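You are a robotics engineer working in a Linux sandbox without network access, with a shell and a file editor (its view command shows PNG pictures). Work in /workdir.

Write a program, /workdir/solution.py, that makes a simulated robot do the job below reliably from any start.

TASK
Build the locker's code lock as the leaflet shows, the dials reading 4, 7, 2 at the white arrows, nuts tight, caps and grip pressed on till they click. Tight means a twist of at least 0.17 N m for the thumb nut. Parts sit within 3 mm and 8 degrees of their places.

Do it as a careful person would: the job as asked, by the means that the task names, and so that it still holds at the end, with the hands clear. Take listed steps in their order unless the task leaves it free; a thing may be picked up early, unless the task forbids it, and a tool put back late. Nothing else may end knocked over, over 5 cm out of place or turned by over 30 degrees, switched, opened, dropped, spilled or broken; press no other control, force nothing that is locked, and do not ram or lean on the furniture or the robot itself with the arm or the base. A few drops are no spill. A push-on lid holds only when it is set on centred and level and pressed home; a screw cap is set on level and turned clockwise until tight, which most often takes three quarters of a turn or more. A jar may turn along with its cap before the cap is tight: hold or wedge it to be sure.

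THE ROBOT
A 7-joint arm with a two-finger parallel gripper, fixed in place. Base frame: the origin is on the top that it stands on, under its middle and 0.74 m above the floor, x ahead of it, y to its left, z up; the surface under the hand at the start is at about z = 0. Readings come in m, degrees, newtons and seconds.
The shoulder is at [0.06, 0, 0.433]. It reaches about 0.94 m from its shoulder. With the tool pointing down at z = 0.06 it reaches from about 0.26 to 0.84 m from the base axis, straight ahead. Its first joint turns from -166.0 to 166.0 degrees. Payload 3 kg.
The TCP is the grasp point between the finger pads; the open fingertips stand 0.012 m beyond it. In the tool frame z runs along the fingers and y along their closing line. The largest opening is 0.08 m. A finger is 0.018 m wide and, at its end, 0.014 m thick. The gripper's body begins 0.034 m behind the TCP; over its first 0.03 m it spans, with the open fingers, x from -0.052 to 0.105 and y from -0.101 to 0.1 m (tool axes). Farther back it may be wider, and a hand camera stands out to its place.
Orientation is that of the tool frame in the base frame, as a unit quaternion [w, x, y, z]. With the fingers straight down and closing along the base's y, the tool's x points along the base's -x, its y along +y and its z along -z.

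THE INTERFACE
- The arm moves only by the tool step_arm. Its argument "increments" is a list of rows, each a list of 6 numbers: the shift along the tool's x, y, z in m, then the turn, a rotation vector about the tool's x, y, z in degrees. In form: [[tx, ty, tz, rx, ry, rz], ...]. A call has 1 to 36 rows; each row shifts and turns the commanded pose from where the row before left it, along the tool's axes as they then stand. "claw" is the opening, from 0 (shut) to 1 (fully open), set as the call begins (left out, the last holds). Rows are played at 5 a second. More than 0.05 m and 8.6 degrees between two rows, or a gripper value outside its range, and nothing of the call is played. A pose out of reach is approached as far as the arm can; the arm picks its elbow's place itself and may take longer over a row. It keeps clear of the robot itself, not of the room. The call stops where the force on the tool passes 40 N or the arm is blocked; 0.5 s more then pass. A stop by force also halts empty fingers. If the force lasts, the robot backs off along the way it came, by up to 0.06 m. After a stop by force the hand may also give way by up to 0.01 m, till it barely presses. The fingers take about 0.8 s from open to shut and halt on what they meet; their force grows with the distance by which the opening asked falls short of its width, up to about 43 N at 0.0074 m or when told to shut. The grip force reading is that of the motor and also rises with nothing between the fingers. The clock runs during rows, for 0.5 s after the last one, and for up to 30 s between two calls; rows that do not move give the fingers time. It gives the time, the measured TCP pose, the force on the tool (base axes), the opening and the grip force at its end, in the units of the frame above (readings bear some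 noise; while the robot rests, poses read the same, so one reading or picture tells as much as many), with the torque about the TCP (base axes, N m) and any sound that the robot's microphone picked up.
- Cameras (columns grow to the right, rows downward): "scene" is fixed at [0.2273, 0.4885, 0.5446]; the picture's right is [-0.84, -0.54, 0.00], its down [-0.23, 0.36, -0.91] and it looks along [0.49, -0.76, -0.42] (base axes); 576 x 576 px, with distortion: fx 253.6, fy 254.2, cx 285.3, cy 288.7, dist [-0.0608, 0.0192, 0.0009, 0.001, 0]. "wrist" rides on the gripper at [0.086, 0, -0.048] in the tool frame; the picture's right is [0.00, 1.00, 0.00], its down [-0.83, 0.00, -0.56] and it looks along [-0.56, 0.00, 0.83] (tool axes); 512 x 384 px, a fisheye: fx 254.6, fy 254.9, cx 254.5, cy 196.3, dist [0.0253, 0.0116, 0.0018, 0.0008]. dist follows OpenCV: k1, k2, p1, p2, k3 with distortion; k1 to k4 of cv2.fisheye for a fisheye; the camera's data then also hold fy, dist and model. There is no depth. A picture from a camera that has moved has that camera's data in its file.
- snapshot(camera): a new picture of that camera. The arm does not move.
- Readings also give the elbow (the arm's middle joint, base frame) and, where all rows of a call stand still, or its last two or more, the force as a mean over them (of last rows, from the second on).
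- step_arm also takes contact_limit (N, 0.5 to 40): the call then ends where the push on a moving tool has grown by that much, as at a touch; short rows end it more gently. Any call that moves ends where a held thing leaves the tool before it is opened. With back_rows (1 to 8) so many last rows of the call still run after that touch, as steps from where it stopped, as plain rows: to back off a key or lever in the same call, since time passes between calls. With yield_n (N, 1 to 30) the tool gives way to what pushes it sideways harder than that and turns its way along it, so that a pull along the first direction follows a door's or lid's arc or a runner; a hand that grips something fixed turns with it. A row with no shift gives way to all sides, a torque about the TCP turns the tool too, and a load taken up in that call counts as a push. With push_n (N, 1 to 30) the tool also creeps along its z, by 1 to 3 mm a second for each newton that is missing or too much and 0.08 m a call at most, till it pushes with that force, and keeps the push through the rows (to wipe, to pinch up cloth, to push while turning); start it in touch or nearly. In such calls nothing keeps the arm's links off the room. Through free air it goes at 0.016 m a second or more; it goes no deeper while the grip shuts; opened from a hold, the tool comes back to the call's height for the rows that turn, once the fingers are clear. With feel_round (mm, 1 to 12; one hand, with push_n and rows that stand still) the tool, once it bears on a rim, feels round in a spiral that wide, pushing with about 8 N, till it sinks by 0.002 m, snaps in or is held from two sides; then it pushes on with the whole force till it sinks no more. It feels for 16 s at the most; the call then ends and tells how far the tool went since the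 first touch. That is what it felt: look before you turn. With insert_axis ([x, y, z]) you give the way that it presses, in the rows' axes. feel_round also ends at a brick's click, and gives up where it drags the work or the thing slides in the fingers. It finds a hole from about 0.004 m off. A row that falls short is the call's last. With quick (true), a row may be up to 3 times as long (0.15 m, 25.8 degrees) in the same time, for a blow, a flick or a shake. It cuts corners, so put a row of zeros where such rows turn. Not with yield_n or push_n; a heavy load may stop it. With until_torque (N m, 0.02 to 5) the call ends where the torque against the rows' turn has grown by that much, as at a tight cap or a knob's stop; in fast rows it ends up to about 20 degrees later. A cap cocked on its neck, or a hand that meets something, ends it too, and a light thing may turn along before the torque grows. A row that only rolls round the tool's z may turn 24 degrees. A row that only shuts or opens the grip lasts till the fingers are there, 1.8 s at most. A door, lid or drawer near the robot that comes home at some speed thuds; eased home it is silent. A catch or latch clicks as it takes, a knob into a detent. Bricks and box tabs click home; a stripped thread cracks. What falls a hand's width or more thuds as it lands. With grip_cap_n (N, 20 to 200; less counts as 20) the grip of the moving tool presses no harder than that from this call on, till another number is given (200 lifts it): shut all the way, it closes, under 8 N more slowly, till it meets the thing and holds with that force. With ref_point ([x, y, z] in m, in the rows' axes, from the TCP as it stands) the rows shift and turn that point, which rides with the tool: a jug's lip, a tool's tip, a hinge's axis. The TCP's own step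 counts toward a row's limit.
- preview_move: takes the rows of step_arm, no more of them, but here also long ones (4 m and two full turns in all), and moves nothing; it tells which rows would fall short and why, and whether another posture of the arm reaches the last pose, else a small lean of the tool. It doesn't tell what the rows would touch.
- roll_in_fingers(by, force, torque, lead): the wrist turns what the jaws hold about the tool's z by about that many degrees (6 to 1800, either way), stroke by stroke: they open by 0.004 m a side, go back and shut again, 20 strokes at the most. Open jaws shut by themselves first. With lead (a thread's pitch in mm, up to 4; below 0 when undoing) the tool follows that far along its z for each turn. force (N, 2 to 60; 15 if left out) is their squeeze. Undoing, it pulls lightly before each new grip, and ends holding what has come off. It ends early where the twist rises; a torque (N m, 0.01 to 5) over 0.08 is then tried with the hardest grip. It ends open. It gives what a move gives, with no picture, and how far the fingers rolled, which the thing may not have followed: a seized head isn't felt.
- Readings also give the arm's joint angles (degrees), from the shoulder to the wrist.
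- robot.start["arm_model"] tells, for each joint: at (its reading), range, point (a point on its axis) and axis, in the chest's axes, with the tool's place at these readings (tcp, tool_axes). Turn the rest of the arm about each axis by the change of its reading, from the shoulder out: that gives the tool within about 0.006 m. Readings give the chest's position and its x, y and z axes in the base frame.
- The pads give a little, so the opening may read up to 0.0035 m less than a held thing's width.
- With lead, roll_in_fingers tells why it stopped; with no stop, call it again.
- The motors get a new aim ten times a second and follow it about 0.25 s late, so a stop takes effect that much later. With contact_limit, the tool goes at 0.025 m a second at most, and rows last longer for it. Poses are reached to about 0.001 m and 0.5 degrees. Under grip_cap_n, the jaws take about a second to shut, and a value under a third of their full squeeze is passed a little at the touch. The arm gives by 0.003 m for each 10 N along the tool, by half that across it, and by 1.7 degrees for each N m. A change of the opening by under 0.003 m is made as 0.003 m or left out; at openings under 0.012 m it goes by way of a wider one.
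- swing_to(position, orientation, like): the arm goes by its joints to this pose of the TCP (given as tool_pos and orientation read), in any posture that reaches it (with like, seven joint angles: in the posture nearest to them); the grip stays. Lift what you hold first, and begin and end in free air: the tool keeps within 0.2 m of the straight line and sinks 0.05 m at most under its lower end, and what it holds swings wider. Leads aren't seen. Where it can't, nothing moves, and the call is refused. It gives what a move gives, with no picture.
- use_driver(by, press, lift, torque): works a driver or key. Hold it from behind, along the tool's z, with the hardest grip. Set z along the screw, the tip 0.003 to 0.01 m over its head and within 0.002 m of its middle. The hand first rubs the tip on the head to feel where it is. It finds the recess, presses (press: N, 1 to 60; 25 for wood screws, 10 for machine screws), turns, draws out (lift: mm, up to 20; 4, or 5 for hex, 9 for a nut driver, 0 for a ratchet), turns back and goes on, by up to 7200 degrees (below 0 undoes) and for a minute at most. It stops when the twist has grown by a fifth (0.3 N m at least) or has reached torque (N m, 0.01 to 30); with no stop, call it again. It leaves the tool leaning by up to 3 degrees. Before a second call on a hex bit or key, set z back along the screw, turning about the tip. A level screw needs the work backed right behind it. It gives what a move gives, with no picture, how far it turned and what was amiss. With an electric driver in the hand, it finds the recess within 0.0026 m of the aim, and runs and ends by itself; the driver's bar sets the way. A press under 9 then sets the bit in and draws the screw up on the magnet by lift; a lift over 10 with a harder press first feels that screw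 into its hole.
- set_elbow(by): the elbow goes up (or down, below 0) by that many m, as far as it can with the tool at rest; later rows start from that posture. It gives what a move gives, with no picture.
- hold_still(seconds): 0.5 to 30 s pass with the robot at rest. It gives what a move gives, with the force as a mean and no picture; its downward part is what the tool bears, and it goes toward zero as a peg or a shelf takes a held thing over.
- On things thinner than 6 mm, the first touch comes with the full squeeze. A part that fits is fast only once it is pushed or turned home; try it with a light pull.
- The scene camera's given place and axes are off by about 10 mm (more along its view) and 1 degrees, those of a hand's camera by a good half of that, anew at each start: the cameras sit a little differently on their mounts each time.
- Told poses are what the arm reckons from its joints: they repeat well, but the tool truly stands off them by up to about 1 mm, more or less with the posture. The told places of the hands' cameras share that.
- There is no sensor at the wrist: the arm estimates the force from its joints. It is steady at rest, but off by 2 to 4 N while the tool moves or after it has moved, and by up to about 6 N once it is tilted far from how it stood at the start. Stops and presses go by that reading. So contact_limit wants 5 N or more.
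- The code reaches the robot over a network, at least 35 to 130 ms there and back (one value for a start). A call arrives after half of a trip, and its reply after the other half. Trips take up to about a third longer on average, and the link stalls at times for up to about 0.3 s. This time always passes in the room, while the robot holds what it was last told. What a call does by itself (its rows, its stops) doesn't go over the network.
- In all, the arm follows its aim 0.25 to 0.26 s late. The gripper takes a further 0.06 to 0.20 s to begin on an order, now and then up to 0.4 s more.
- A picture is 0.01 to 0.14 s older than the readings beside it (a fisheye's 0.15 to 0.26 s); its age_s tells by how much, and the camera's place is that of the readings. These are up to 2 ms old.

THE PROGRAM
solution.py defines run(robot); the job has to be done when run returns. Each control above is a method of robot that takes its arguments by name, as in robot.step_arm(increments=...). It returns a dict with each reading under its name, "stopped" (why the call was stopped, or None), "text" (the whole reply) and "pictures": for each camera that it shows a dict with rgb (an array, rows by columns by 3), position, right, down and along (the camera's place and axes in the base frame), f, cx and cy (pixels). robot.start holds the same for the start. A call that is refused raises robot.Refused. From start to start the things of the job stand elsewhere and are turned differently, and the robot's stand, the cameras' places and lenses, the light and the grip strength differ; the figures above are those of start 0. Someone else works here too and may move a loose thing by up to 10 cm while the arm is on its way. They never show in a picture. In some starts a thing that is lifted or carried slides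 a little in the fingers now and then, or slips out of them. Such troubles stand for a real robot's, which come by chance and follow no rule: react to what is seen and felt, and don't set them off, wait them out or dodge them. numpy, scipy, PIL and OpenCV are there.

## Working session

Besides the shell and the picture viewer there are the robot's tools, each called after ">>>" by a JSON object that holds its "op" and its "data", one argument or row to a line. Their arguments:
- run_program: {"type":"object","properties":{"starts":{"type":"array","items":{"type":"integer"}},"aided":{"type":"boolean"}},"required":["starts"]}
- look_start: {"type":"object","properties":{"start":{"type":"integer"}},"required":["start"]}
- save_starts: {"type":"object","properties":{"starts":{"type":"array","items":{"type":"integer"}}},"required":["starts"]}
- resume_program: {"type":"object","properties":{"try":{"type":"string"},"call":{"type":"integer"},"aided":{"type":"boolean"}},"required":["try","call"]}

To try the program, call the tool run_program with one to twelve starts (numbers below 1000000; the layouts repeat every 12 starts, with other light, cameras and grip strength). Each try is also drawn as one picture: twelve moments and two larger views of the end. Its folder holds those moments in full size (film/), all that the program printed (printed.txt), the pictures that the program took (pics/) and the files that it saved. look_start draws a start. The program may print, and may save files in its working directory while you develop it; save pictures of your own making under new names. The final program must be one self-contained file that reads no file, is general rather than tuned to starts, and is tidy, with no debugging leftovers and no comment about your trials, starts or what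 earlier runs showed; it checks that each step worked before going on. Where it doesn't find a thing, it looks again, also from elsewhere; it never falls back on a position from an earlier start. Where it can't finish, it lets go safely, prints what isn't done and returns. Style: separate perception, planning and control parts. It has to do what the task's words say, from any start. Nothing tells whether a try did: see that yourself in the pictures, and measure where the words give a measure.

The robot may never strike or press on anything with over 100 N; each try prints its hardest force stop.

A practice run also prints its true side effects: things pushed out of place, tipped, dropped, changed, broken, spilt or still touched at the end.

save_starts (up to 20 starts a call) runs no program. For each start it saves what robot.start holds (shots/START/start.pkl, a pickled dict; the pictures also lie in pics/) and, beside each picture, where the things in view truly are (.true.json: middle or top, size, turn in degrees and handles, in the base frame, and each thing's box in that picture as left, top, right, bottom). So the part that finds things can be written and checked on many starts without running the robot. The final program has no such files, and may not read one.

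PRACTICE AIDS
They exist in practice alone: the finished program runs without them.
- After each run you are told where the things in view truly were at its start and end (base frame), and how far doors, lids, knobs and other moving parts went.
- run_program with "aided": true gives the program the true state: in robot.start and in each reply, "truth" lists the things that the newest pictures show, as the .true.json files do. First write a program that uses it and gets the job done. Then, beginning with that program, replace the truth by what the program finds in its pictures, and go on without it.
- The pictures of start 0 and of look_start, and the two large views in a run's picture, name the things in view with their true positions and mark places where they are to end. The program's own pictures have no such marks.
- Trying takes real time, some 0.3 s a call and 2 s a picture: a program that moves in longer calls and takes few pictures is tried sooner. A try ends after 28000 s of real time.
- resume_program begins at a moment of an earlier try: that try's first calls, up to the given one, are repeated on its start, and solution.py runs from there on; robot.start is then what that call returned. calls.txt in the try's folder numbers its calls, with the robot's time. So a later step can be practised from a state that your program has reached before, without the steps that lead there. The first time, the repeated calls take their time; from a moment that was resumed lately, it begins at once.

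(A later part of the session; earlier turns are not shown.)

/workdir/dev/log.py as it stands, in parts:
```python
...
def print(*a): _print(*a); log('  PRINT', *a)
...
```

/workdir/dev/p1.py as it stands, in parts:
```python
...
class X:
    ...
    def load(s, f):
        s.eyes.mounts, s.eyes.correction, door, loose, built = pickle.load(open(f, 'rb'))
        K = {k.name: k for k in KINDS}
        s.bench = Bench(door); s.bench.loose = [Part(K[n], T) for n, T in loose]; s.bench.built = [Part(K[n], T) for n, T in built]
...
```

```bash
cd /workdir && cat src/d_planning.py src/e_arm.py
```

```text
# ============================================================================ planning

SHOULDER = np.array([60.0, 0.0, 433.0])
UPPER_ARM, FOREARM, WRIST_BEHIND, WRIST_ASIDE = 326.6, 392.8, 207.0, 88.0
LEAST_BEND = -19.0
STRETCH_RANGE = (218.0, 716.0)
HEADING_RANGE = (-108.0, 198.0)
CAMERA_AT = (86.0, 0.0, -48.0)
PLINTH = Shape().block(-250, 145, -145, 228, 0, 105).barrel(100, 0, 500, at=SHOULDER[:2])
LEAFLET_SIDE = Shape().block(-900, 900, 0, 300, -500, 0)
LEAFLET_SIDE_AT = shift(y=BOARD[3] + 36) @ turn(x=65)
JAW_GAP = 5.0


def tool_pose(place, heading, lean=0.0):
    """The tool with its camera looking along the heading, leaning so that the camera rises."""
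    return shift(*place) @ turn(z=heading) @ turn(y=lean) @ np.diag([-1.0, 1.0, -1.0, 1.0])


def at_height(tool, height):
    return shift(z=height - tool[2, 3]) @ tool


def lean_of(tool):
    return 180 - tilt_of(tool)


def viewpoint(target, heading, lean, height, slant):
    """The tool's pose from which the camera sees the target from a height, slant off the vertical."""
    eye = carry(shift(*target) @ turn(z=heading), (-height * np.tan(np.radians(slant)), 0, height))
    return tool_pose(eye - carry(tool_pose((0, 0, 0), heading, lean), CAMERA_AT), heading, lean)


def bearing_of(place):
    return np.degrees(np.arctan2(place[1] - SHOULDER[1], place[0] - SHOULDER[0]))


def distance_out(place):
    return length(place[:2] - SHOULDER[:2])


def place_at(bearing, distance, height):
    return carry(shift(*SHOULDER[:2]) @ turn(z=bearing), (distance, 0, height))


def heading_of(tool):
    """The tool's heading, counted in the turn that the last joint allows there."""
    middle = bearing_of(tool[:3, 3]) + np.mean(HEADING_RANGE)
    return middle + wrap(np.degrees(np.arctan2(-tool[0, 1], tool[1, 1])) - middle)


def ease_of(tool):
    """One well within the arm's reach and its wrist's range, below zero outside them."""
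    flange = carry(tool, (0, 0, -WRIST_BEHIND)) - SHOULDER
    along = flange @ tool[:3, 2]
    across = np.sqrt(flange @ flange - along ** 2) - WRIST_ASIDE
    stretch = np.hypot(along, across)
    corner = np.arccos(np.clip((FOREARM ** 2 + stretch ** 2 - UPPER_ARM ** 2) / (2 * FOREARM * stretch), -1, 1))
    bend = np.degrees(np.arctan2(across, along) - corner)
    heading = heading_of(tool) - bearing_of(tool[:3, 3])
    return min(1.0, (STRETCH_RANGE[1] - stretch) / 25, (stretch - STRETCH_RANGE[0]) / 40, (bend - LEAST_BEND) / 10,
               (heading - HEADING_RANGE[0]) / 25, (HEADING_RANGE[1] - heading) / 15)


def path(corners, stride, swing=8.0):
    """Tool poses through the corners, without the first, on ways that curve round the robot's base."""
    poses = []
    for ends in zip(corners[:-1], corners[1:]):
        places = np.array([(bearing_of(tool[:3, 3]), distance_out(tool[:3, 3]), tool[2, 3]) for tool in ends])
        headings = np.array([heading_of(tool) for tool in ends])
        leans = np.array([untwist(inverse(tool_pose(tool[:3, 3], heading)) @ tool)[3:]
                          for tool, heading in zip(ends, headings)])
        span = length((places[1] - places[0]) * (np.radians(places[:, 1].max()), 1, 1))
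        angle = np.hypot(headings[1] - headings[0], length(leans[1] - leans[0]))
        count = max(1, int(np.ceil(max(span / stride, angle / swing))))
        for share in np.arange(1, count + 1) / count:
            mix = np.array([1 - share, share])
            poses.append(tool_pose(place_at(*(mix @ places)), mix @ headings) @ turn(*(mix @ leans)))
    return poses


def upper_hull(heights):
    """The indices of the corners of a string that is drawn tight over the heights."""
    corners = [0]
    while corners[-1] < len(heights) - 1:
        ahead = np.arange(corners[-1] + 1, len(heights))
        slopes = (heights[ahead] - heights[corners[-1]]) / (ahead - corners[-1])
        corners.append(ahead[np.flatnonzero(slopes > slopes.max() - 1e-6)[-1]])
    return corners


def holds(kind, leans, tips):
    """The tool's poses, in a part's frame, in which it can hold the part."""
    for lean, place, heading in itertools.product(leans, kind.grasp_at, kind.headings or (0,)):
        sine, cosine = np.sin(np.radians(lean)), np.cos(np.radians(lean))
        height = tips + FINGER_TIP * cosine + FINGER_HALF_WIDTH * abs(sine)
        yield shift(*place) @ turn(z=heading) @ tool_pose((7 * sine, 0, height), 0, lean)


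def centred(kind, held):
    """A part's pose in the tool's frame once the jaws have drawn it to their middle."""
    places = [carry(held, (*place, kind.tips)) for place in kind.grasp_at]
    return shift(y=-min(places, key=length)[1]) @ held


def wiggles(kind, tool, held, entered):
    """Tool poses to try where a part catches: shifts, mostly along the camera's view, and turns about the part."""
    ahead = turn(z=heading_of(tool))
    shifts = [shift(*carry(ahead, (x, y, 0))) @ tool for x, y in ((1.3, 0), (-1.3, 0), (0, 1.2), (0, -1.2), (2.5, 0), (-2.5, 0))]
    middle = levelled(tool @ held)
    turns = [middle @ turn(z=yaw) @ inverse(middle) @ tool
             for yaw in (() if kind.round else (0.7, -0.7) if kind.long else (3, -3, 6, -6))]
    return turns + shifts[:4] if entered else shifts + turns


def alike(kind, pose):
    """The poses in which a part lies just as it does in this one."""
    return [pose @ turn(z=yaw) for yaw in (range(0, 360, 15) if kind.round else (0,))]


def best_first(rated):
    return [item for merit, item in sorted(rated, key=lambda pair: -pair[0]) if np.isfinite(merit)]


def around(place, reach):
    return place[0] - reach, place[0] + reach, place[1] - reach, place[1] + reach


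class Bench:
    """What is known of the work place: the door, the parts built onto it, the loose ones and their battens."""

    def __init__(self, door):
        self.board = door
        self.door = Part(DOOR, door)
        self.built = []
        self.loose = []
        self.battens = []
        self.failed = []

    def things(self, skip=None):
        return [thing for thing in (self.door, *self.built, *self.loose, *self.battens) if thing is not skip]

    def screens(self, skip=None):
        """The shapes that may hide a thing; the loose parts are left out, as they may have been moved."""
        return [(thing.kind.shape, thing.pose) for thing in (self.door, *self.built) if thing is not skip]

    def tops(self, skip=None):
        return np.vstack([carry(thing.pose, thing.kind.tops) for thing in self.things(skip)])

    def move_door(self, pose):
        change = levelled(pose) @ inverse(self.door.pose)
        for thing in (self.door, *self.built):
            thing.pose = change @ thing.pose

    def update(self, seen, judged):
        """Takes in the parts seen, in place of those that were judged anew or stood where they stand."""
        self.loose = [part for part in self.loose if part not in judged and not any(map(part.overlaps, seen))] + seen
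        for part in seen:
            if part.kind in BATTENS and abs(part.place[2] - self.board[2, 3] - part.kind.rests[0]) < 3:
                under = Part(BATTENS[part.kind], at_height(part.pose, self.board[2, 3]))
                self.battens = [other for other in self.battens if not other.overlaps(under)] + [under]

    def lacks(self, kind):
        """Whether fewer parts of the kind are known than the leaflet takes."""
        return sum(part.kind is kind for part in self.built + self.loose) < sum(step.kind is kind for step in STEPS)

    def merit(self, tool, hand, tops):
        """How good a pose is for the hand among the things' tops; minus infinity if it won't do."""
        ease = ease_of(tool)
        if ease < 0:
            return -np.inf
        corners = carry(tool, hand.corners())
        near = tops[(length(tops[:, :2] - tool[:2, 3], axis=1) < 150) & (tops[:, 2] > corners[:, 2].min() - 12)]
        gap = min(hand.distance(carry(inverse(tool), near)).min(initial=12), PLINTH.distance(corners).min(),
                  LEAFLET_SIDE.distance(carry(inverse(self.board @ LEAFLET_SIDE_AT), corners)).min())
        failures = sum(length(other[:3, 3] - tool[:3, 3]) < 70 and abs(heading_of(other) - heading_of(tool)) < 25
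                       for other in self.failed)
        return ease + gap / 6 - 1.5 * failures if gap > 0.3 else -np.inf

    def grasps(self, part, goal, leans, tips, heading):
        """Pairs of tool poses that take the part up and set it at the goal, the best first."""
        hand, tops = hand_shape(part.kind.width + 2 * JAW_GAP), self.tops(part)

        def best(pose, hold, lift, liked):
            tools = [turned @ hold for turned in alike(part.kind, pose)]
            return max(((self.merit(tool, hand, tops) - abs(heading_of(tool) - liked) / 400, tool)
                        for tool in tools if ease_of(shift(z=lift) @ tool) >= 0),
                       key=lambda pair: pair[0], default=(-np.inf, None))

        plans = []
        for hold in holds(part.kind, leans, tips):
            start, up = best(part.pose, hold, 25, heading)
            if np.isfinite(start):
                end, down = best(goal, hold, 35, bearing_of(goal[:3, 3]) + np.mean(HEADING_RANGE))
                plans.append((start + end - lean_of(hold) / 16, (up, down)))
        return best_first(plans)

    def grasp_for(self, part, step, heading):
        """The best pair of tool poses that takes the part to the step's seat, or None."""
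        plans = self.grasps(part, self.door.pose @ step.seat, part.kind.leans, part.kind.tips, heading)
        return plans[0] if plans else None

    def free_spots(self, part):
        """Poses on the bare board in which the part could lie, clear of all things, the handiest first."""
        kind, others = part.kind, self.things(part)
        tops = np.vstack([carry(other.pose, other.kind.tops) for other in others if other.kind is not DOOR]
                         + [carry(self.door.pose, grid(-130, 130, -75, 75, 10))])
        rated = []
        for place in carry(self.board, grid(*(np.array(BOARD) + (30, -30, 25, -25)), 20)):
            awkward = max(abs(distance_out(place) - 500) - 130, 0)
            if awkward > 70 or length(tops[:, :2] - place[:2], axis=1).min() < 28:
                continue
            for yaw in (0,) if kind.round else range(0, 360, 30):
                pose = shift(*place) @ turn(z=yaw_of(self.board) + yaw)
                x, y, _ = carry(inverse(self.board) @ pose, kind.foot).T
                edge = min(x.min() - BOARD[0], BOARD[1] - x.max(), y.min() - BOARD[2], BOARD[3] - y.max())
                gap = kind.shape.distance(carry(inverse(pose), tops) * (1, 1, 0) + (0, 0, 3)).min()
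                if edge > 10 and gap > 15:
                    rated.append((min(gap, 45) / 15 + min(edge, 30) / 30 - awkward / 30 - length(place - part.place) / 150, pose))
        return best_first(rated)

    def way_nearer(self, part, step, heading):
        """A spot on the board from which the part can go to its seat, and the tool poses that take it there."""
        for spot in self.free_spots(part)[:150]:
            plans = self.grasps(part, spot, (-14, -8, 0, 8, 16, 24, 32, 40), part.kind.lowest_tips, heading)
            there = part.pose
            part.pose = spot
            onward = plans and self.grasp_for(part, step, heading)
            part.pose = there
            if onward:
                return spot, *plans[0]
        return None

    def way_down(self, part, held):
        """A spot on the board for the part in the hand and the tool's pose there, or None."""
        hand, tops = hand_shape(part.kind.width + 2 * JAW_GAP), self.tops()
        for spot in self.free_spots(part):
            for pose in alike(part.kind, spot):
                if self.merit(pose @ inverse(held), hand, tops) > 1:
                    return pose, pose @ inverse(held)
        return None

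    def views(self, target, height, slants, heading):
        """Tool poses from which to look at the target; the first slant and the heading are preferred."""
        hand, tops, rated = hand_shape(FULL_OPENING), self.tops(), []
        for slant, lean, swing in itertools.product(slants, (0, 15, 30, 40), range(-180, 180, 20)):
            if 14 <= slant + lean <= 45:
                tool = viewpoint(target, heading + swing, lean, height + 0.9 * lean, slant)
                rated.append((self.merit(tool, hand, tops) - lean / 30 - abs(slant - slants[0]) / 6 - abs(swing) / 200, tool))
        return best_first(rated)

    def route(self, start, goal, load=None):
        """The corners of a low way over all things; load holds a carried part's points in the tool's frame."""
        line = [start, *path([start, goal], 15.0)]
        tops = self.tops()
        ground = self.board[2, 3] + (BOLT.height + 8 if load is None else 0)
        body = hand_shape(FULL_OPENING).corners()
        body = body[body[:, 2] <= -34]
        tips = [(x, y, FINGER_TIP) for x in (-9, 9) for y in (-55, 55)]
        heights = []
        for tool in line:
            apart = length(tops[:, :2] - tool[:2, 3], axis=1)
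            needs = [tool[2, 3]]
            for points in (body, tips) if load is None else (body, tips, load):
                offsets = carry(tool, points) - tool[:3, 3]
                under = tops[apart < length(offsets[:, :2], axis=1).max() + 12, 2]
                needs.append(under.max(initial=ground) + 8 - offsets[:, 2].min())
            heights.append(max(needs))
        return [at_height(line[index], heights[index]) for index in upper_hull(np.array(heights))] + [goal]


# ============================================================================ control

TOUCH, NUDGE, PRESS = 6.0, 12.0, 30.0
NUT_TORQUE = 0.25


class Arm:
    """Moves the tool through poses and keeps the latest readings."""

    def __init__(self, robot):
        self.robot = robot
        self.heard = ''
        self.note(robot.start)

    def note(self, reply):
        w, x, y, z = reply['orientation']
        self.pose = shift(*(1000 * np.array(reply['tool_pos'])))
        self.pose[:3, :3] = Rotation.from_quat([x, y, z, w]).as_matrix()
        self.elbow = 1000 * np.array(reply['elbow'])
        self.wrist_flipped = abs(reply['joint angles'][4]) > 100
        self.opening = 1000 * reply['opening']
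        self.stopped = reply['stopped']
        self.heard += ' '.join(line for line in reply['text'].splitlines() if line.startswith('heard'))

    def call(self, control, **arguments):
        try:
            self.note(getattr(self.robot, control)(**arguments))
        except self.robot.Refused as refusal:
            raise Setback(f'the robot refused a move: {refusal}') from refusal

    def follow(self, poses, **options):
        """Plays the poses, one a row. Tells whether the arm went through without a stop."""
        for first in range(0, max(len(poses) - 1, 1), 35):
            chain = [self.pose, *poses[first:first + 36]]
            steps = [untwist(inverse(before) @ after) for before, after in zip(chain, chain[1:])]
            self.call('step_arm', increments=[(step / (1000, 1000, 1000, 1, 1, 1)).tolist() for step in steps], **options)
            if self.stopped:
                return False
        return True

    def move(self, *goals, stride=35.0, rest=1, **options):
        """Goes through the goals in straight lines, by at most stride a row."""
        return self.follow(path([self.pose, *goals], stride) + [goals[-1]] * rest, **options)

    def off(self, goal):
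        return length(self.pose[:3, 3] - goal[:3, 3])

    def elbow_aside(self):
        """How far the elbow has swung out of the upright plane through shoulder and wrist."""
        wrist, elbow = carry(self.pose, (0, 0, -WRIST_BEHIND)) - SHOULDER, self.elbow - SHOULDER
        return abs(wrist[0] * elbow[1] - wrist[1] * elbow[0]) / length(wrist[:2])

    def travel(self, *goals, **options):
        """Goes through free air and comes to rest at the last goal, the elbow up."""
        self.move(*goals, rest=4, **options)
        if not self.stopped and (self.elbow_aside() > 60 or self.off(goals[-1]) > 2.5):
            self.call('set_elbow', by=0.2)
            self.move(goals[-1], rest=4)
        if self.stopped or self.off(goals[-1]) > 3:
            raise Setback(self.stopped or 'the arm fell short')

    def unwind(self):
        """Rises and swings into the arm's usual posture."""
        self.move(at_height(self.pose, max(self.pose[2, 3], 200)))
        bearing = bearing_of(self.pose[:3, 3])
        tool = tool_pose(place_at(bearing, 450, 260), bearing + 45)
        x, y, z, w = Rotation.from_matrix(tool[:3, :3]).as_quat()
        self.call('swing_to', position=(tool[:3, 3] / 1000).tolist(), orientation=[w, x, y, z],
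                  like=[bearing, 0, 0, 145, 0, 35, -45])

    def lower(self, goal, above):
        """Lines up over the goal and goes down to it till the tool meets something. Returns the height left."""
        for height, stride in ((above + 4, 10), (above, 2.5)):
            if not self.move(shift(z=height) @ goal, stride=stride):
                raise Setback(self.stopped)
        return self.sink(goal, TOUCH)

    def sink(self, goal, limit):
        self.move(goal, stride=3, contact_limit=limit)
        return self.pose[2, 3] - goal[2, 3]

    def rise(self, height):
        self.move(shift(z=height) @ self.pose, stride=8)

    def push(self, force, **options):
        """Presses straight down with a force."""
        down = carry(inverse(self.pose), self.pose[:3, 3] - (0, 0, 1))
        self.follow([self.pose] * 12, push_n=force, insert_axis=down.tolist(), **options)

    def jaws(self, opening):
        self.follow([self.pose] * 5, claw=min(opening / FULL_OPENING, 1.0))
```

```bash
cd /workdir && cat src/f_job.py dev/log.py dev/x9.py
```

```text
class Job:
    """Goes through the leaflet's steps, checking each one and mending what goes wrong."""

    def __init__(self, robot):
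        self.arm, self.eyes = Arm(robot), Eyes(robot)
        self.bench = None
        self.part = None
        self.held = None
        self.placed = None
        self.done = []

    # ------------------------------------------------------------------ moving and looking

    def go(self, goal, **options):
        """Travels to the goal over all things, with whatever is in the hand."""
        load = None if self.held is None else carry(self.held, self.part.kind.foot)
        try:
            if self.arm.wrist_flipped:
                self.arm.unwind()
            self.arm.travel(*self.bench.route(self.arm.pose, goal, load), **options)
        except Setback:
            self.bench.failed.append(goal)
            raise

    def look(self):
        return self.eyes.look(self.arm.pose, self.arm.opening)

    def look_at(self, target, height, slants, swing=0.0):
        """A picture of the target, taken with the empty hand wide open."""
        views = self.bench.views(target, height, slants, heading_of(self.arm.pose) + swing)
        if not views:
            raise Setback('there is no place to look from')
        self.go(views[0], claw=1.0)
        return self.look()

    def find_door(self):
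        """Finds the door from afar, then calibrates the hand's camera on it."""
        arm = self.arm
        rough, _ = spot_door(self.eyes.overview(), (100, 900, -700, 700))
        places = [rough[:3, 3], *(place_at(bearing, 480, 0) for bearing in (0, 50, -50))]
        for place, swing in itertools.product(places, (45, -45)):
            arm.travel(at_height(arm.pose, 340), at_height(viewpoint(place, bearing_of(place) + swing, 15, 300, 5), 340), claw=1.0)
            door = locate_door(self.look(), around(place, 300))
            if door is None:
                continue
            self.bench = Bench(door)
            views = [view for x, heading in ((-100, 90), (100, 90), (0, 180), (100, 270), (-100, 270), (0, 0))
                     for view in self.bench.views(carry(door, (x, 0, 20)), 170, (22, 14, 35), yaw_of(door) + heading)[:1]]
            pictures = []
            for view in sorted(views, key=heading_of):
                self.go(view)
                pictures.append(self.look())
            door = self.eyes.calibrate(pictures, door)
            if door is not None:
                self.bench = Bench(door)
                return
        raise Setback('the door was not found')

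    def review(self, picture, box):
        """Brings the list of loose parts up to date with what a picture shows in a box of the board's frame."""
        bench = self.bench
        screens = bench.screens()
        judged = [part for part in bench.loose if in_view(picture, part, screens)]
        bench.update(spot_parts(picture, bench.board, box, screens, judged), judged)

    def survey(self, kinds):
        """Looks over the board, and again from elsewhere, till all parts of the kinds are known."""
        bench = self.bench
        rounds = ((250, 0, grid(-280, 280, 30, 30, 280)), (190, 180, grid(-340, 340, -55, 115, 170)))
        for height, swing, spots in rounds:
            targets = list(carry(bench.board, spots))
            while targets and any(map(bench.lacks, kinds)):
                targets.sort(key=lambda target: length(target - self.arm.pose[:3, 3]))
                self.review(self.look_at(targets.pop(0), height, (24, 14, 35), swing), np.array(BOARD) + (-20, 20, -20, 20))

    def inspect(self, part):
        """Looks at a part from straight above; returns it as it is found there."""
        bench, kind = self.bench, part.kind
        for swing in (0, 120):
            picture = self.look_at(part.place, 170 if kind.long else 125, (0, 8, -8, 16, -16, 25), swing)
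            self.review(picture, around(carry(inverse(bench.board), part.place), 60 + kind.radius))
            part = next((other for other in bench.loose if other.kind is kind and length(other.place - part.place) < 15), None)
            if part is None:
                raise Setback(f'the {kind.name} is no longer where it was seen')
            pose = orient(picture, part, bench.screens()) if kind in (WHEEL, DIAL) else part.pose
            if pose is not None:
                part.pose = pose
                return part
        raise Setback(f'the turn of the {kind.name} could not be read')

    # ------------------------------------------------------------------ handling

    def grasp(self, part, tool):
        """Takes a loose part with the tool at this pose, after a last look at it."""
        arm, kind = self.arm, part.kind
        above = kind.height - kind.lowest_tips + 2
        self.go(shift(z=above + 8) @ tool, claw=(kind.width + 2 * JAW_GAP) / FULL_OPENING)
        picture = self.look()
        pose, quality = fit_part(picture, part, self.bench.screens(), (0.25, 0.25, 2, 0.01, 0.01))
        if quality < kind.least - 0.1 or length(pose[:3, 3] - part.place) > 5:
            raise Setback(f'the {kind.name} has been moved')
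        tool, part.pose = pose @ inverse(part.pose) @ tool, pose
        if arm.lower(tool, above) > 2.5 and arm.sink(tool, TOUCH) > 2.5 or arm.off(tool) > 4:
            self.bench.failed.append(tool)
            raise Setback(f'the fingers met something beside the {kind.name}')
        if arm.stopped:
            arm.rise(1)
        arm.jaws(0)
        self.bench.loose.remove(part)
        self.part, self.held = part, centred(kind, inverse(arm.pose) @ pose)
        self.check_grip()

    def check_grip(self):
        if not -4 < self.arm.opening - self.part.kind.width < 2:
            raise Setback(f'the {self.part.kind.name} is not in the fingers as it should be')

    def see_held(self, picture):
        """Measures how the part sits in the fingers."""
        kind = self.part.kind
        self.check_grip()
        held, quality = fit_held(picture, kind, self.held)
        if quality < kind.least - 0.15:
            raise Setback(f'the {kind.name} has shifted in the fingers')
        self.held = held

    def let_go(self):
        """Opens the jaws a little and lifts them clear."""
        self.arm.jaws(self.arm.opening + 9)
        self.held = None
        self.withdraw()

    def withdraw(self):
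        self.arm.move(self.bench.route(self.arm.pose, shift(z=10) @ self.arm.pose)[-2], stride=12)

    def set_down(self, spot, tool):
        """Puts the part in the hand on a spot of the board."""
        part = self.part
        self.go(shift(z=14) @ tool)
        self.check_grip()
        self.arm.lower(shift(z=-3) @ tool, 8)
        part.pose = at_height(levelled(self.arm.pose @ self.held), spot[2, 3])
        self.bench.loose.append(part)
        self.let_go()
        return part

    def pick_up(self, step):
        """Takes a part for the step, by way of a handier spot if need be. Returns the tool's pose at the seat."""
        bench, kind = self.bench, step.kind
        if not any(part.kind is kind for part in bench.loose):
            self.survey([kind])
        parts = [part for part in bench.loose if part.kind is kind]
        if not parts:
            raise Setback(f'no {kind.name} was found')
        part = self.inspect(min(parts, key=lambda part: length(part.place - bench.door.place)))
        if bench.grasp_for(part, step, heading_of(self.arm.pose)) is None:
            way = bench.way_nearer(part, step, heading_of(self.arm.pose))
            if way is None:
                raise Setback(f'the {kind.name} lies where it cannot be taken')
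            spot, up, down = way
            self.grasp(part, up)
            part = self.inspect(self.set_down(spot, down))
        plan = bench.grasp_for(part, step, heading_of(self.arm.pose))
        if plan is None:
            raise Setback(f'there is no way to take the {kind.name} to its seat')
        self.grasp(part, plan[0])
        return plan[1]

    # ------------------------------------------------------------------ fitting

    def see_door(self, picture, seat, part_pose):
        """Brings the door's pose up to date, most exactly at a seat; the part in work may hide some of it."""
        bench = self.bench
        screens = bench.screens(bench.door) + [(self.part.kind.shape, part_pose)]
        pose, quality = refine(picture, DOOR.shape, bench.door.pose, (0.4, 0.4, 0.15, 0.05, 0.05, 0.2),
                               (7, 5, 4, 3, 2, 1.5, 1.5), screens, bench.door.pose @ seat)
        if quality < 0.55:
            raise Setback('the door is not where it was')
        bench.move_door(levelled(pose @ seat) @ inverse(seat))

    def aim(self, step, tool):
        """Holds the part over its seat and looks. Returns the tool's pose with the part seated."""
        self.go(shift(z=step.rise + 14) @ tool)
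        picture = self.look()
        self.see_held(picture)
        self.see_door(picture, step.seat, picture.tool @ self.held)
        goal = self.bench.door.pose @ step.seat
        if not step.kind.round:
            tool = turn(z=yaw_of(goal) - yaw_of(tool @ self.held)) @ tool
        return shift(*(goal[:3, 3] - (tool @ self.held)[:3, 3])) @ tool

    def insert(self, step, tool):
        """Lowers the part into its place, feeling about where it catches. Tells whether it went in."""
        arm, kind = self.arm, step.kind
        deep = shift(z=-2) @ tool
        left = arm.lower(deep, step.rise + 4) - 2
        for _ in range(3):
            if left > kind.proud + 1.5:
                left = arm.sink(deep, NUDGE) - 2
            if left <= kind.proud + 1.5:
                return True
            for trial in wiggles(kind, deep, self.held, left < step.rise - 1.4):
                arm.move(at_height(trial, arm.pose[2, 3] + 2), stride=3)
                now = arm.sink(trial, TOUCH) - 2
                if now < left - 1.2:
                    deep, left = trial, now
                    break
            else:
                break
        if left > kind.proud + 1.5:
            arm.move(at_height(deep, arm.pose[2, 3] + 1), stride=3)
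            arm.push(NUDGE, feel_round=4)
        return arm.pose[2, 3] - tool[2, 3] <= kind.proud + 1.5

    def place(self, step):
        """Takes a part and sets it on its seat. Returns the tool's pose there."""
        tool = self.pick_up(step)
        for _ in range(3):
            tool = self.aim(step, tool)
            if self.insert(step, tool):
                self.check_grip()
                self.part.pose = self.bench.door.pose @ step.seat
                return tool
        raise Setback(f'{step.name} would not go in')

    def screw_on(self, tool):
        """Runs the nut down its stud and tightens it. Tells whether the twist rose."""
        arm = self.arm
        for _ in range(7):
            arm.call('roll_in_fingers', by=720, lead=1, torque=NUT_TORQUE)
            if 'twist' in (arm.stopped or ''):
                break
            arm.move(shift(z=2) @ tool, stride=3)
        arm.move(shift(z=1.5) @ tool, stride=3)
        arm.jaws(0)
        tight = not arm.follow([arm.pose @ turn(z=angle) for angle in range(4, 64, 4)], until_torque=NUT_TORQUE)
        arm.follow([arm.pose @ turn(z=angle) for angle in range(8, 64, 8)])
        return tight

    def press_on(self, tool):
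        """Presses a cap or the grip home with the shut fingertips. Tells whether it clicked."""
        arm, kind = self.arm, self.part.kind
        top = carry(self.part.pose, (0, 0, kind.face + FINGER_TIP))
        over = tool_pose(top, heading_of(tool))
        self.go(shift(z=12) @ over, claw=0.0)
        arm.lower(shift(z=-2) @ over, kind.proud + 5)
        arm.push(PRESS)
        if 'snap' not in arm.heard:
            arm.move(shift(z=-8) @ arm.pose, stride=0.7)
        self.withdraw()
        return 'snap' in arm.heard

    def see_seated(self, step, swing):
        """The pose in which the step's part is seen to sit, or None."""
        bench, kind = self.bench, step.kind
        picture = self.look_at(carry(bench.door.pose, step.seat[:3, 3]), 170 if kind.long else 125,
                               (30, 22, 38) if kind.round else (0, 8, 16), swing)
        self.see_door(picture, step.seat, bench.door.pose @ step.seat)
        spreads = (0.3, 0.3, 3, 0.01, 0.01) if kind.round else (2, 2, 0.3, 0.01, 0.01)
        pose, quality = max((fit_part(picture, Part(kind, bench.door.pose @ shift(z=lift) @ step.seat), bench.screens(), spreads)
                             for lift in {0, kind.proud / 2, kind.proud}), key=lambda fit: fit[1])
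        if quality < kind.least - 0.1:
            return None
        return orient(picture, Part(kind, pose), bench.screens()) if kind in (WHEEL, DIAL) else pose

    def confirm(self, step):
        """Checks by eye that the part sits in its place."""
        bench = self.bench
        for swing in (0, 120, -120):
            pose = self.see_seated(step, swing)
            if pose is not None and step.fulfilled(inverse(bench.door.pose) @ pose):
                bench.built.append(Part(step.kind, pose))
                return
        print('UNCONFIRMED', step.name)
        bench.built.append(Part(step.kind, bench.door.pose @ step.seat))

    def fit(self, step):
        """Takes a part and fits it as the step says."""
        arm, kind = self.arm, step.kind
        arm.heard = ''
        tool = self.place(step)
        fast = kind is not NUT or self.screw_on(tool)
        self.let_go()
        if kind in (CAP, GRIP) and 'snap' not in arm.heard:
            fast = self.press_on(tool)
        self.confirm(step)
        if not fast:
            print('NOT FAST', step.name)

    def recover(self):
        """Frees the hand after a setback."""
        if self.held is not None and self.arm.opening > 5:
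            self.withdraw()
            way = self.bench.way_down(self.part, self.held)
            self.set_down(*way)
        else:
            self.held = None
            self.withdraw()

    def build(self):
        self.find_door()
        self.survey(KINDS)
        for step in STEPS[len(self.done):]:
            for attempt in range(3):
                try:
                    self.fit(step)
                    break
                except Setback as setback:
                    print(f'{step.name}: {setback}')
                    self.recover()
            else:
                print('GAVE UP', step.name)
            self.done.append(step)


def run(robot):
    job = Job(robot)
    job.build()


# ---------------------------------------------------------------- dev hooks
import pickle, os, time, traceback
LOG = open('log.txt', 'w')
def fmt(v): return ' '.join('%.1f' % x for x in np.ravel(v))
_print = print
def log(*a): _print(*a, file=LOG, flush=True)
def print(*a): _print(*a); log('  PRINT', *a)
N = {'pic': 0, 'call': 0, 'time': 0}
_look = Eyes.look
def look(self, tool, opening):
    p = _look(self, tool, opening); N['call'] += 1; N['pic'] += 1
    import sys
    f = sys._getframe(2); name = f.f_code.co_name
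    if name == 'look_at': name = f.f_back.f_code.co_name
    pickle.dump({'data': p.data, 'opening': p.opening, 'tool': p.tool, 'pose': p.pose}, open('p%d.pkl' % N['pic'], 'wb'))
    log('  pic', N['pic'], name)
    return p
Eyes.look = look
_note = Arm.note
def note(self, reply):
    _note(self, reply); self.reply = reply; N['call'] += 1; N['time'] = reply['time']
    heard = [l for l in reply['text'].splitlines() if l.startswith('heard')]
    if heard or (self.stopped and 'changed by as much' not in self.stopped): log('    !! t%.0f' % N['time'], self.stopped, heard, 'op %.1f' % self.opening, 'at', fmt(self.pose[:3, 3]))
Arm.note = note
def tl(T): return '%s h%.0f(rel %.0f) lean %.0f' % (fmt(T[:3, 3]), heading_of(T), heading_of(T) - bearing_of(T[:3, 3]), lean_of(T))
_travel = Arm.travel
def travel(self, *goals, **o):
    b = self.pose; jb = self.reply.get('joint angles')
    try: _travel(self, *goals, **o)
    except Setback as e:
        log('    TRAVEL', e, 'from', tl(b), jb, 'to', tl(goals[-1]), 'at', tl(self.pose), self.reply['text'][:600].replace('\n', ' | ')); raise
Arm.travel = travel
_fit_held = fit_held
def fit_held(picture, kind, held):
    T, q = _fit_held(picture, kind, held); log('    held', fmt(held[:3, 3]), 'change', fmt(untwist(T @ inverse(held))), 'q %.2f' % q); return T, q
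_sink = Arm.sink
def sink(self, goal, limit):
    r = _sink(self, goal, limit); log('    sink', limit, 'err', fmt(self.pose[:3, 3] - goal[:3, 3]), 'F', fmt(self.reply['wrist_force']), 'stop' if self.stopped else ''); return r
Arm.sink = sink
_push = Arm.push
def push(self, force, **o):
    b = self.pose; _push(self, force, **o); log('    push', force, o, fmt(self.pose[:3, 3] - b[:3, 3]), 'F', fmt(self.reply['wrist_force']))
Arm.push = push
_refine = refine
def refine(picture, shape, pose, spreads, windows=(4, 3, 2, 1.5, 1.5), screens=(), pivot=None):
    import sys
    T, q = _refine(picture, shape, pose, spreads, windows, screens, pivot)
    name = sys._getframe(1).f_code.co_name
    if name.startswith('see_'):
        pv = pose if pivot is None else pivot
        log('   ', name, fmt(untwist(inverse(pv) @ T @ inverse(pose) @ pv)), 'q %.2f' % q)
    return T, q
_fit_part = fit_part
def fit_part(picture, part, *a, **k):
    import sys
    T, q = _fit_part(picture, part, *a, **k)
    name = sys._getframe(1).f_code.co_name
    if name not in ('spot_parts', 'orient', '<listcomp>'): log('    fit', name, fmt(untwist(inverse(part.pose) @ T)), 'q %.2f' % q)
    return T, q
_orient = orient
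def orient(picture, part, screens):
    T = _orient(picture, part, screens); log('    orient', T is not None and fmt(untwist(inverse(part.pose) @ T))); return T
_update = Bench.update
def update(self, seen, judged):
    old = list(self.loose); _update(self, seen, judged)
    def d(p): return '%s(%s)' % (p.kind.name, ' '.join('%.0f' % v for v in carry(inverse(self.board), p.place)))
    def diff(A, B): return [d(p) for p in A if not any(o.kind is p.kind and length(o.place - p.place) < 6 for o in B)]
    if diff(old, self.loose) or diff(self.loose, old): log('    gone', diff(old, self.loose), 'new', diff(self.loose, old))
Bench.update = update
ALL = {k.name: k for k in (*KINDS, DOOR)}
def pack(ps): return [(p.kind.name if p.kind.name in ALL else ('b' if p.kind is BATTENS[BOLT] else 'c'), p.pose) for p in ps]
def unpack(ps): return [Part({**ALL, 'b': BATTENS[BOLT], 'c': BATTENS[COVER]}[n], T) for n, T in ps]
_fit = Job.fit
def fit(self, step):
    b = self.bench; i = STEPS.index(step)
    if not os.path.exists('state%d.pkl' % i):
        pickle.dump((self.eyes.mounts, self.eyes.correction, b.board, b.door.pose, pack(b.loose), pack(b.built), pack(b.battens)), open('state%d.pkl' % i, 'wb'))
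    log('STEP', i, step.name, 'call~%d t %.1f' % (N['call'], N['time']))
    try: _fit(self, step)
    except Setback as e:
        log('  SETBACK', e); raise
Job.fit = fit
_run = run
def run(robot):
    if os.path.exists('/workdir/dev/resume.txt') and robot.start['time'] > 0:
        f = open('/workdir/dev/resume.txt').read().strip(); i = int(f.split('state')[-1].split('.')[0])
        def find_door(self):
            self.eyes.mounts, self.eyes.correction, board, door, loose, built, battens = pickle.load(open(f, 'rb'))
            b = self.bench = Bench(board); b.door.pose = door; b.loose, b.built, b.battens = unpack(loose), unpack(built), unpack(battens)
            self.done = STEPS[:i]
        Job.find_door = find_door
    try: _run(robot)
    except Exception:
        log(traceback.format_exc()); print('CRASH', traceback.format_exc()[-300:])

def posture_for(tool):
    flange = carry(tool, (0, 0, -WRIST_BEHIND)) - SHOULDER
    across, along = length(flange[:2]) - WRIST_ASIDE, -flange[2]
    s = np.hypot(across, along); a = np.degrees(np.arctan2(across, along))
    j2 = 165.4 - a - np.degrees(np.arccos((UPPER_ARM ** 2 + s * s - FOREARM ** 2) / (2 * UPPER_ARM * s)))
    j6 = a - np.degrees(np.arccos((FOREARM ** 2 + s * s - UPPER_ARM ** 2) / (2 * FOREARM * s))) - 12.1
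    b = bearing_of(tool[:3, 3])
    return [b, j2, 0, 180 - j2 - j6, 0, j6, b - heading_of(tool)]

def run(robot):
    arm = Arm(robot)
    def T(b, r, z, rel): return tool_pose(place_at(b, r, z), b + rel)
    def show(tag, goal): print(tag, 't%.1f' % N['time'], 'J', ' '.join('%.0f' % j for j in arm.reply['joint angles']), 'err', fmt(untwist(inverse(goal) @ arm.pose)), arm.stopped or '')
    def swing(tag, tool):
        x, y, z, w = Rotation.from_matrix(tool[:3, :3]).as_quat()
        try: arm.call('swing_to', position=(tool[:3, 3] / 1000).tolist(), orientation=[w, x, y, z], like=[float(v) for v in posture_for(tool)])
        except Setback as e: print(e)
        show('swing ' + tag, tool)
    def roll(tag, by):
        goal = arm.pose @ turn(z=by); n = int(abs(by) / 20)
        arm.call('step_arm', increments=[[0, 0, 0, 0, 0, by / n]] * n + [[0] * 6] * 2); show('roll ' + tag, goal)
    def move(tag, tool): arm.move(tool, rest=3); show('move ' + tag, tool)
    for r in (600, 480, 400, 300):
        swing('r%d rel165' % r, T(30, r, 130, 165))
        roll('+120', 120); roll('+120', 120); roll('-240', -240); roll('+240', 240); roll('-240', -240)
        swing('rel-75', T(30, r, 130, -75))
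    swing('', T(30, 600, 100, 45))
    move('in', T(30, 250, 100, 45)); move('side', T(70, 250, 100, 45)); move('out', T(70, 600, 100, 45)); move('side', T(10, 600, 100, 45))
    move('in+side', T(60, 300, 100, 45)); move('out+side', T(10, 560, 100, 45))
    move('in+turn', T(40, 260, 100, 180)); move('out+turn', T(10, 560, 100, 0))
    move('in+turn', T(40, 260, 100, -90)); move('turn', T(40, 260, 100, 180)); move('out', T(10, 560, 100, 180))
    swing('fix', T(10, 560, 100, 45))
    swing('fix', T(10, 500, 200, 45))
```

```bash
cd /workdir && cat runs/025_start30/printed.txt | cut -c1-200; python3 -c "
import pickle,glob
f=sorted(glob.glob('shots/*/start.pkl'))[0]
s=pickle.load(open(f,'rb'))
print(s.keys())
import json
print(json.dumps(s['arm_model'],default=str)[:2500])
print(s['text'][:1500])
"; ls runs; nproc; free -g
```

```text
swing r600 rel165 t4.1 J 31 37 -1 114 1 28 -166 err -0.1 -0.7 0.0 -0.1 0.1 -0.3 
roll +120 t6.3 J 55 41 -24 113 29 32 -64 err 0.5 -0.6 0.3 -0.2 0.0 0.2 
roll +120 t8.4 J 73 50 -43 111 52 41 43 err 0.2 0.1 -0.1 -0.0 -0.1 -0.2 
roll -240 t11.8 J 32 37 -2 114 2 29 -166 err 0.1 0.2 -0.7 -0.1 -0.1 0.2 
roll +240 t15.1 J 73 50 -43 111 52 42 42 err 0.1 -0.1 0.8 -0.3 0.0 -0.2 
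roll -240 t18.5 J 32 37 -2 114 2 28 -167 err 0.2 0.1 -0.3 -0.0 -0.1 0.1 
swing rel-75 t24.9 J 30 37 -0 115 0 28 75 err -0.2 -0.4 0.6 -0.3 -0.0 0.2 
swing r480 rel165 t31.2 J 31 25 -0 139 1 15 -166 err 0.5 0.0 0.6 0.2 0.1 0.1 
roll +120 t33.4 J 57 28 -22 138 32 19 -68 err 0.2 0.3 -0.3 -0.2 0.3 -0.2 
roll +120 t35.6 J 79 36 -41 135 56 28 36 err -0.0 0.0 0.1 -0.4 -0.1 -0.1 
roll -240 t38.9 J 30 25 -0 139 1 16 -166 err -0.2 0.3 0.1 -0.1 -0.1 0.2 
roll +240 t42.3 J 80 36 -42 135 56 28 36 err 0.1 0.4 -0.2 0.0 -0.0 -0.2 
roll -240 t45.6 J 30 25 0 139 -0 16 -165 err -0.1 -0.1 -0.0 0.1 -0.1 0.1 
swing rel-75 t52.0 J 32 25 -2 139 2 16 73 err -0.2 -0.2 0.1 -0.1 -0.1 -0.2 
swing r400 rel165 t58.3 J 28 19 1 154 -2 8 -164 err -0.1 0.3 0.1 0.1 0.1 0.1 
roll +120 t60.5 J 57 21 -19 152 37 11 -72 err -0.6 -0.2 -0.4 0.1 0.1 0.1 
roll +120 t62.6 J 80 26 -38 149 60 19 32 err 0.2 -0.6 0.4 -0.1 0.1 -0.2 
roll -240 t66.0 J 30 18 0 154 0 8 -165 err -0.0 0.1 -0.2 -0.0 -0.3 0.0 
roll +240 t69.3 J 80 27 -39 148 60 19 31 err -0.7 0.7 0.3 -0.2 0.1 -0.0 
roll -240 t72.7 J 29 19 1 154 -2 8 -164 err -0.2 -0.1 -0.1 -0.2 0.0 -0.1 
swing rel-75 t79.1 J 31 19 -1 154 1 8 74 err -0.2 0.3 0.1 0.1 -0.1 0.0 
swing r300 rel165 t85.5 J 30 12 -0 170 -2 -3 -163 err -0.3 0.3 0.6 0.0 0.0 0.2 
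roll +120 t87.7 J 42 14 1 166 52 -0 -84 err -0.3 -0.2 -0.5 0.1 -0.2 -0.4 
roll +120 t89.8 J 69 16 -22 163 71 6 22 err -0.1 -0.3 0.4 0.3 -0.0 0.1 
roll -240 t93.2 J 30 12 -0 170 0 -3 -165 err 0.4 -0.6 -1.0 -0.0 0.1 0.0 
roll +240 t96.5 J 69 16 -21 163 71 6 22 err 0.2 -0.8 0.6 -0.1 0.1 0.1 
roll -240 t99.9 J 31 12 -0 170 2 -3 -166 err 0.2 -0.1 -0.2 -0.2 -0.0 0.2 
swing rel-75 t106.3 J 31 12 1 170 5 -3 71 err -0.5 0.1 0.0 -0.1 -0.1 0.0 
swing  t109.8 J 29 41 1 113 -2 26 -44 err 0.0 0.0 -0.1 -0.2 0.0 -0.0 
move in t113.5 J 46 23 -22 174 -28 -18 -22 err -0.7 0.5 1.0 0.2 -0.0 -0.0 
move side t114.8 J 71 23 -22 174 -29 -17 -22 err 51.9 -39.1 0.3 0.3 0.2 14.9 
move out t118.2 J 51 43 17 112 -25 28 -28 err 0.5 -1.3 -0.1 -0.0 -0.3 -0.0 
move side t122.9 J 4 41 6 113 -9 26 -39 err 1.9 0.3 0.1 -0.0 0.3 0.1 
move in+side t127.7 J 65 22 -13 166 -30 -9 -22 err -0.0 -0.7 0.0 0.3 -0.0 0.0 
move out+side t132.1 J 2 38 6 122 -10 21 -38 err 0.3 -0.1 1.5 0.0 0.0 -0.0 
move in+turn t137.4 J 19 22 2 158 -108 1 -90 err 0.8 -0.5 -1.9 -0.1 -0.3 0.1 
move out+turn t144.0 J 10 37 -0 122 1 21 -1 err -0.2 1.5 0.7 -0.2 0.1 -0.3 
move in+turn t147.5 J 25 23 23 172 33 -16 64 err -0.1 -0.6 0.2 -0.1 0.0 0.1 
move turn t156.2 J 55 23 -24 171 -37 -15 -151 err 0.6 -0.0 0.1 -0.0 -0.3 0.1 
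move out t159.8 J -4 38 12 121 -20 22 -166 err 0.2 -0.7 0.8 0.3 0.1 0.0 
swing fix t163.4 J 10 37 -0 122 1 22 -45 err 0.2 -0.3 0.2 -0.1 0.2 -0.0 
swing fix t164.8 J 10 16 -0 137 0 27 -45 err 0.2 -0.3 0.2 -0.1 0.1 -0.0 
dict_keys(['stopped', 'text', 'time', 'tool_pos', 'orientation', 'wrist_force', 'torque', 'opening', 'gripper_force', 'joint angles', 'elbow', 'chest position', 'chest axes', 'pictures', 'arm_model'])
{"at": [-22.48, 1.23, -0.43, 146.36, 0.04, 32.46, -22.97], "range": [[-164.0, 164.0], [-99.0, 99.0], [-164.0, 164.0], [6.0, 174.0], [-164.0, 164.0], [-33.0, 179.0], [-209.0, 119.0]], "point": [[0.06, 0.0, 0.0], [0.06, 0.0, 0.0], [0.0663, -0.0026, 0.316], [0.1422, -0.0347, 0.3142], [0.396, -0.142, 0.0342], [0.396, -0.142, 0.0342], [0.4769, -0.1762, -0.0728]], "axis": [[0.0, 0.0, 1.0], [0.3824, 0.924, 0.0], [0.0198, -0.0082, 0.9998], [0.3893, 0.9211, -0.0002], [0.4937, -0.2088, -0.8442], [0.3898, 0.9209, 0.0002], [-0.0007, 0.0005, -1.0]], "slides": [false, false, false, false, false, false, false], "tcp": [0.4769, -0.1762, -0.1728], "tool_axes": [[-1.0, -0.0006, 0.0007], [-0.0006, 1.0, 0.0005], [-0.0007, 0.0005, -1.0]]}
time: 0.0
tool_pos: [0.4769, -0.1762, 0.2602]
orientation: [0.0, 0.0, 1.0, 0.0]
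wrist_force: [0.0, 0.0, 0.0]
torque: [0.0, 0.0, 0.0]
opening: 0.0801
gripper_force: 0.1
joint angles: [-22.5, 1.2, -0.4, 146.4, 0.0, 32.5, -23.0]
elbow: [0.1421, -0.0349, 0.747]
chest position: [-0.0001, 0.0001, 0.433]
chest axes: [[1.0, -0.0002, 0.0], [0.0002, 1.0, 0.0], [0.0, 0.0, 1.0]]
002_start1
003_start5
004_start5
005_start5
006_start5
007_start5
008_start5
009_start8
010_start10
011_start10
012_start10
013_start10
014_start10
015_start10
016_start10
017_start10
018_start12
018_start13
018_start14
018_start15
018_start16
018_start17
018_start18
018_start19
018_start20
018_start21
018_start22
018_start23
019_start22
020_start24
021_start25
021_start26
021_start27
022_start27
023_start28
023_start30
023_start31
023_start32
023_start35
023_start37
024_start28
025_start30
2
               total        used        free      shared  buff/cache   available
Mem:               3           0           3           0           0           3
Swap:              0           0           0
```

```bash
cd /workdir && grep -h -i "refus" runs/023_*/log.txt | cut -c1-330 | sort | uniq -c | sort -rn | head -5; for s in 31 32 35 37; do echo == $s; grep -m2 TRAVEL runs/023_start$s/log.txt | cut -c1-420; done; grep -n -B6 -A2 "left the tool" runs/020_start24/log.txt runs/023_start35/log.txt | cut -c1-220; head -5 runs/023_start32/calls.txt; grep -n swing runs/023_start3[257]/calls.txt | head
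```

```text
     11 <run_path>.Setback: the robot refused a move: it found no way there; nothing moved
     11     raise Setback(f'the robot refused a move: {refusal}') from refusal
      7 Refused: it found no way there; nothing moved
      3   SETBACK the robot refused a move: it found no way there; nothing moved
== 31
    TRAVEL the arm fell short from 361.7 113.1 39.9 h138(rel 118) lean 0 [-145.9, -39.6, 157.3, 152.9, -55.3, -17.3, -67.7] to 553.7 145.8 114.5 h87(rel 71) lean 0 at 507.1 138.7 109.4 h99(rel 82) lean 0 time: 219.2 | tool_pos: [0.5071, 0.1387, 0.1094] | orientation: [-0.003, 0.761, -0.649, 0.002] | wrist_force: [0.3, -1.6, -0.9] | torque: [0.1, -0.1, -0.15] | opening: 0.0135 | gripper_force: 41.9 | joint angles: [-1
== 32
== 35
    TRAVEL stopped in row 16: the held thing left the tool; the commanded pose is now the measured one from 319.7 159.9 27.0 h214(rel 182) lean 0 [39.4, 40.4, -11.6, 158.6, -22.5, -19.9, -162.1] to 261.3 419.3 89.4 h42(rel -22) lean 0 at 304.5 330.4 92.0 h100(rel 46) lean 0 time: 809.9 | tool_pos: [0.3045, 0.3304, 0.092] | orientation: [-0.001, 0.764, -0.645, -0.002] | wrist_force: [-1.0, -0.7, 1.1] | torque: [0.14, 
== 37
runs/020_start24/log.txt-42-STEP 2 the middle wheel call~62 t 141.0
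runs/020_start24/log.txt-43-  pic 20 inspect
runs/020_start24/log.txt-44-    orient 0.3 -0.3 -0.0 0.0 -0.0 50.0
runs/020_start24/log.txt-45-  pic 21 grasp
runs/020_start24/log.txt-46-    fit grasp 0.5 -0.1 -0.1 -0.0 0.0 -0.0 q 0.78
runs/020_start24/log.txt-47-    sink 6.0 err -0.1 -0.1 -0.5 F 1.0 1.0 -0.3 
runs/020_start24/log.txt:48:    !! t158 stopped in row 6: the held thing left the tool; the commanded pose is now the measured one [] op 0.0 at 578.2 219.3 104.5
runs/020_start24/log.txt:49:  SETBACK stopped in row 6: the held thing left the tool; the commanded pose is now the measured one
runs/020_start24/log.txt:50:  PRINT the middle wheel: stopped in row 6: the held thing left the tool; the commanded pose is now the measured one
runs/020_start24/log.txt-51-STEP 2 the middle wheel call~72 t 159.0
runs/020_start24/log.txt-52-  pic 22 inspect
--
runs/023_start35/log.txt-152-STEP 8 the middle dial call~234 t 783.3
runs/023_start35/log.txt-153-  pic 46 inspect
runs/023_start35/log.txt-154-    orient 0.0 0.0 -0.0 0.0 -0.0 -80.0
runs/023_start35/log.txt-155-  pic 47 grasp
runs/023_start35/log.txt-156-    fit grasp 0.1 -0.1 1.1 0.0 0.0 -0.0 q 0.66
runs/023_start35/log.txt-157-    sink 6.0 err 0.2 0.2 0.1 F -2.7 0.4 0.7 
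runs/023_start35/log.txt:158:    !! t810 stopped in row 16: the held thing left the tool; the commanded pose is now the measured one [] op 0.0 at 304.5 330.4 92.0
runs/023_start35/log.txt:159:    TRAVEL stopped in row 16: the held thing left the tool; the commanded pose is now the measured one from 319.7 159.9 27.0 h214(rel 182) lean 0 [39.4, 40.4, -11.6, 158.6, -22.5, -19.9, -162
runs/023_start35/log.txt:160:  SETBACK stopped in row 16: the held thing left the tool; the commanded pose is now the measured one
runs/023_start35/log.txt:161:  PRINT the middle dial: stopped in row 16: the held thing left the tool; the commanded pose is now the measured one
runs/023_start35/log.txt-162-STEP 8 the middle dial call~246 t 811.1
runs/023_start35/log.txt-163-  pic 48 inspect
1 0.1 s snapshot
2 4.8 s step_arm
3 4.9 s snapshot
4 10.6 s step_arm
5 11.9 s set_elbow
runs/023_start32/calls.txt:416:416 1059.8 s swing_to
```

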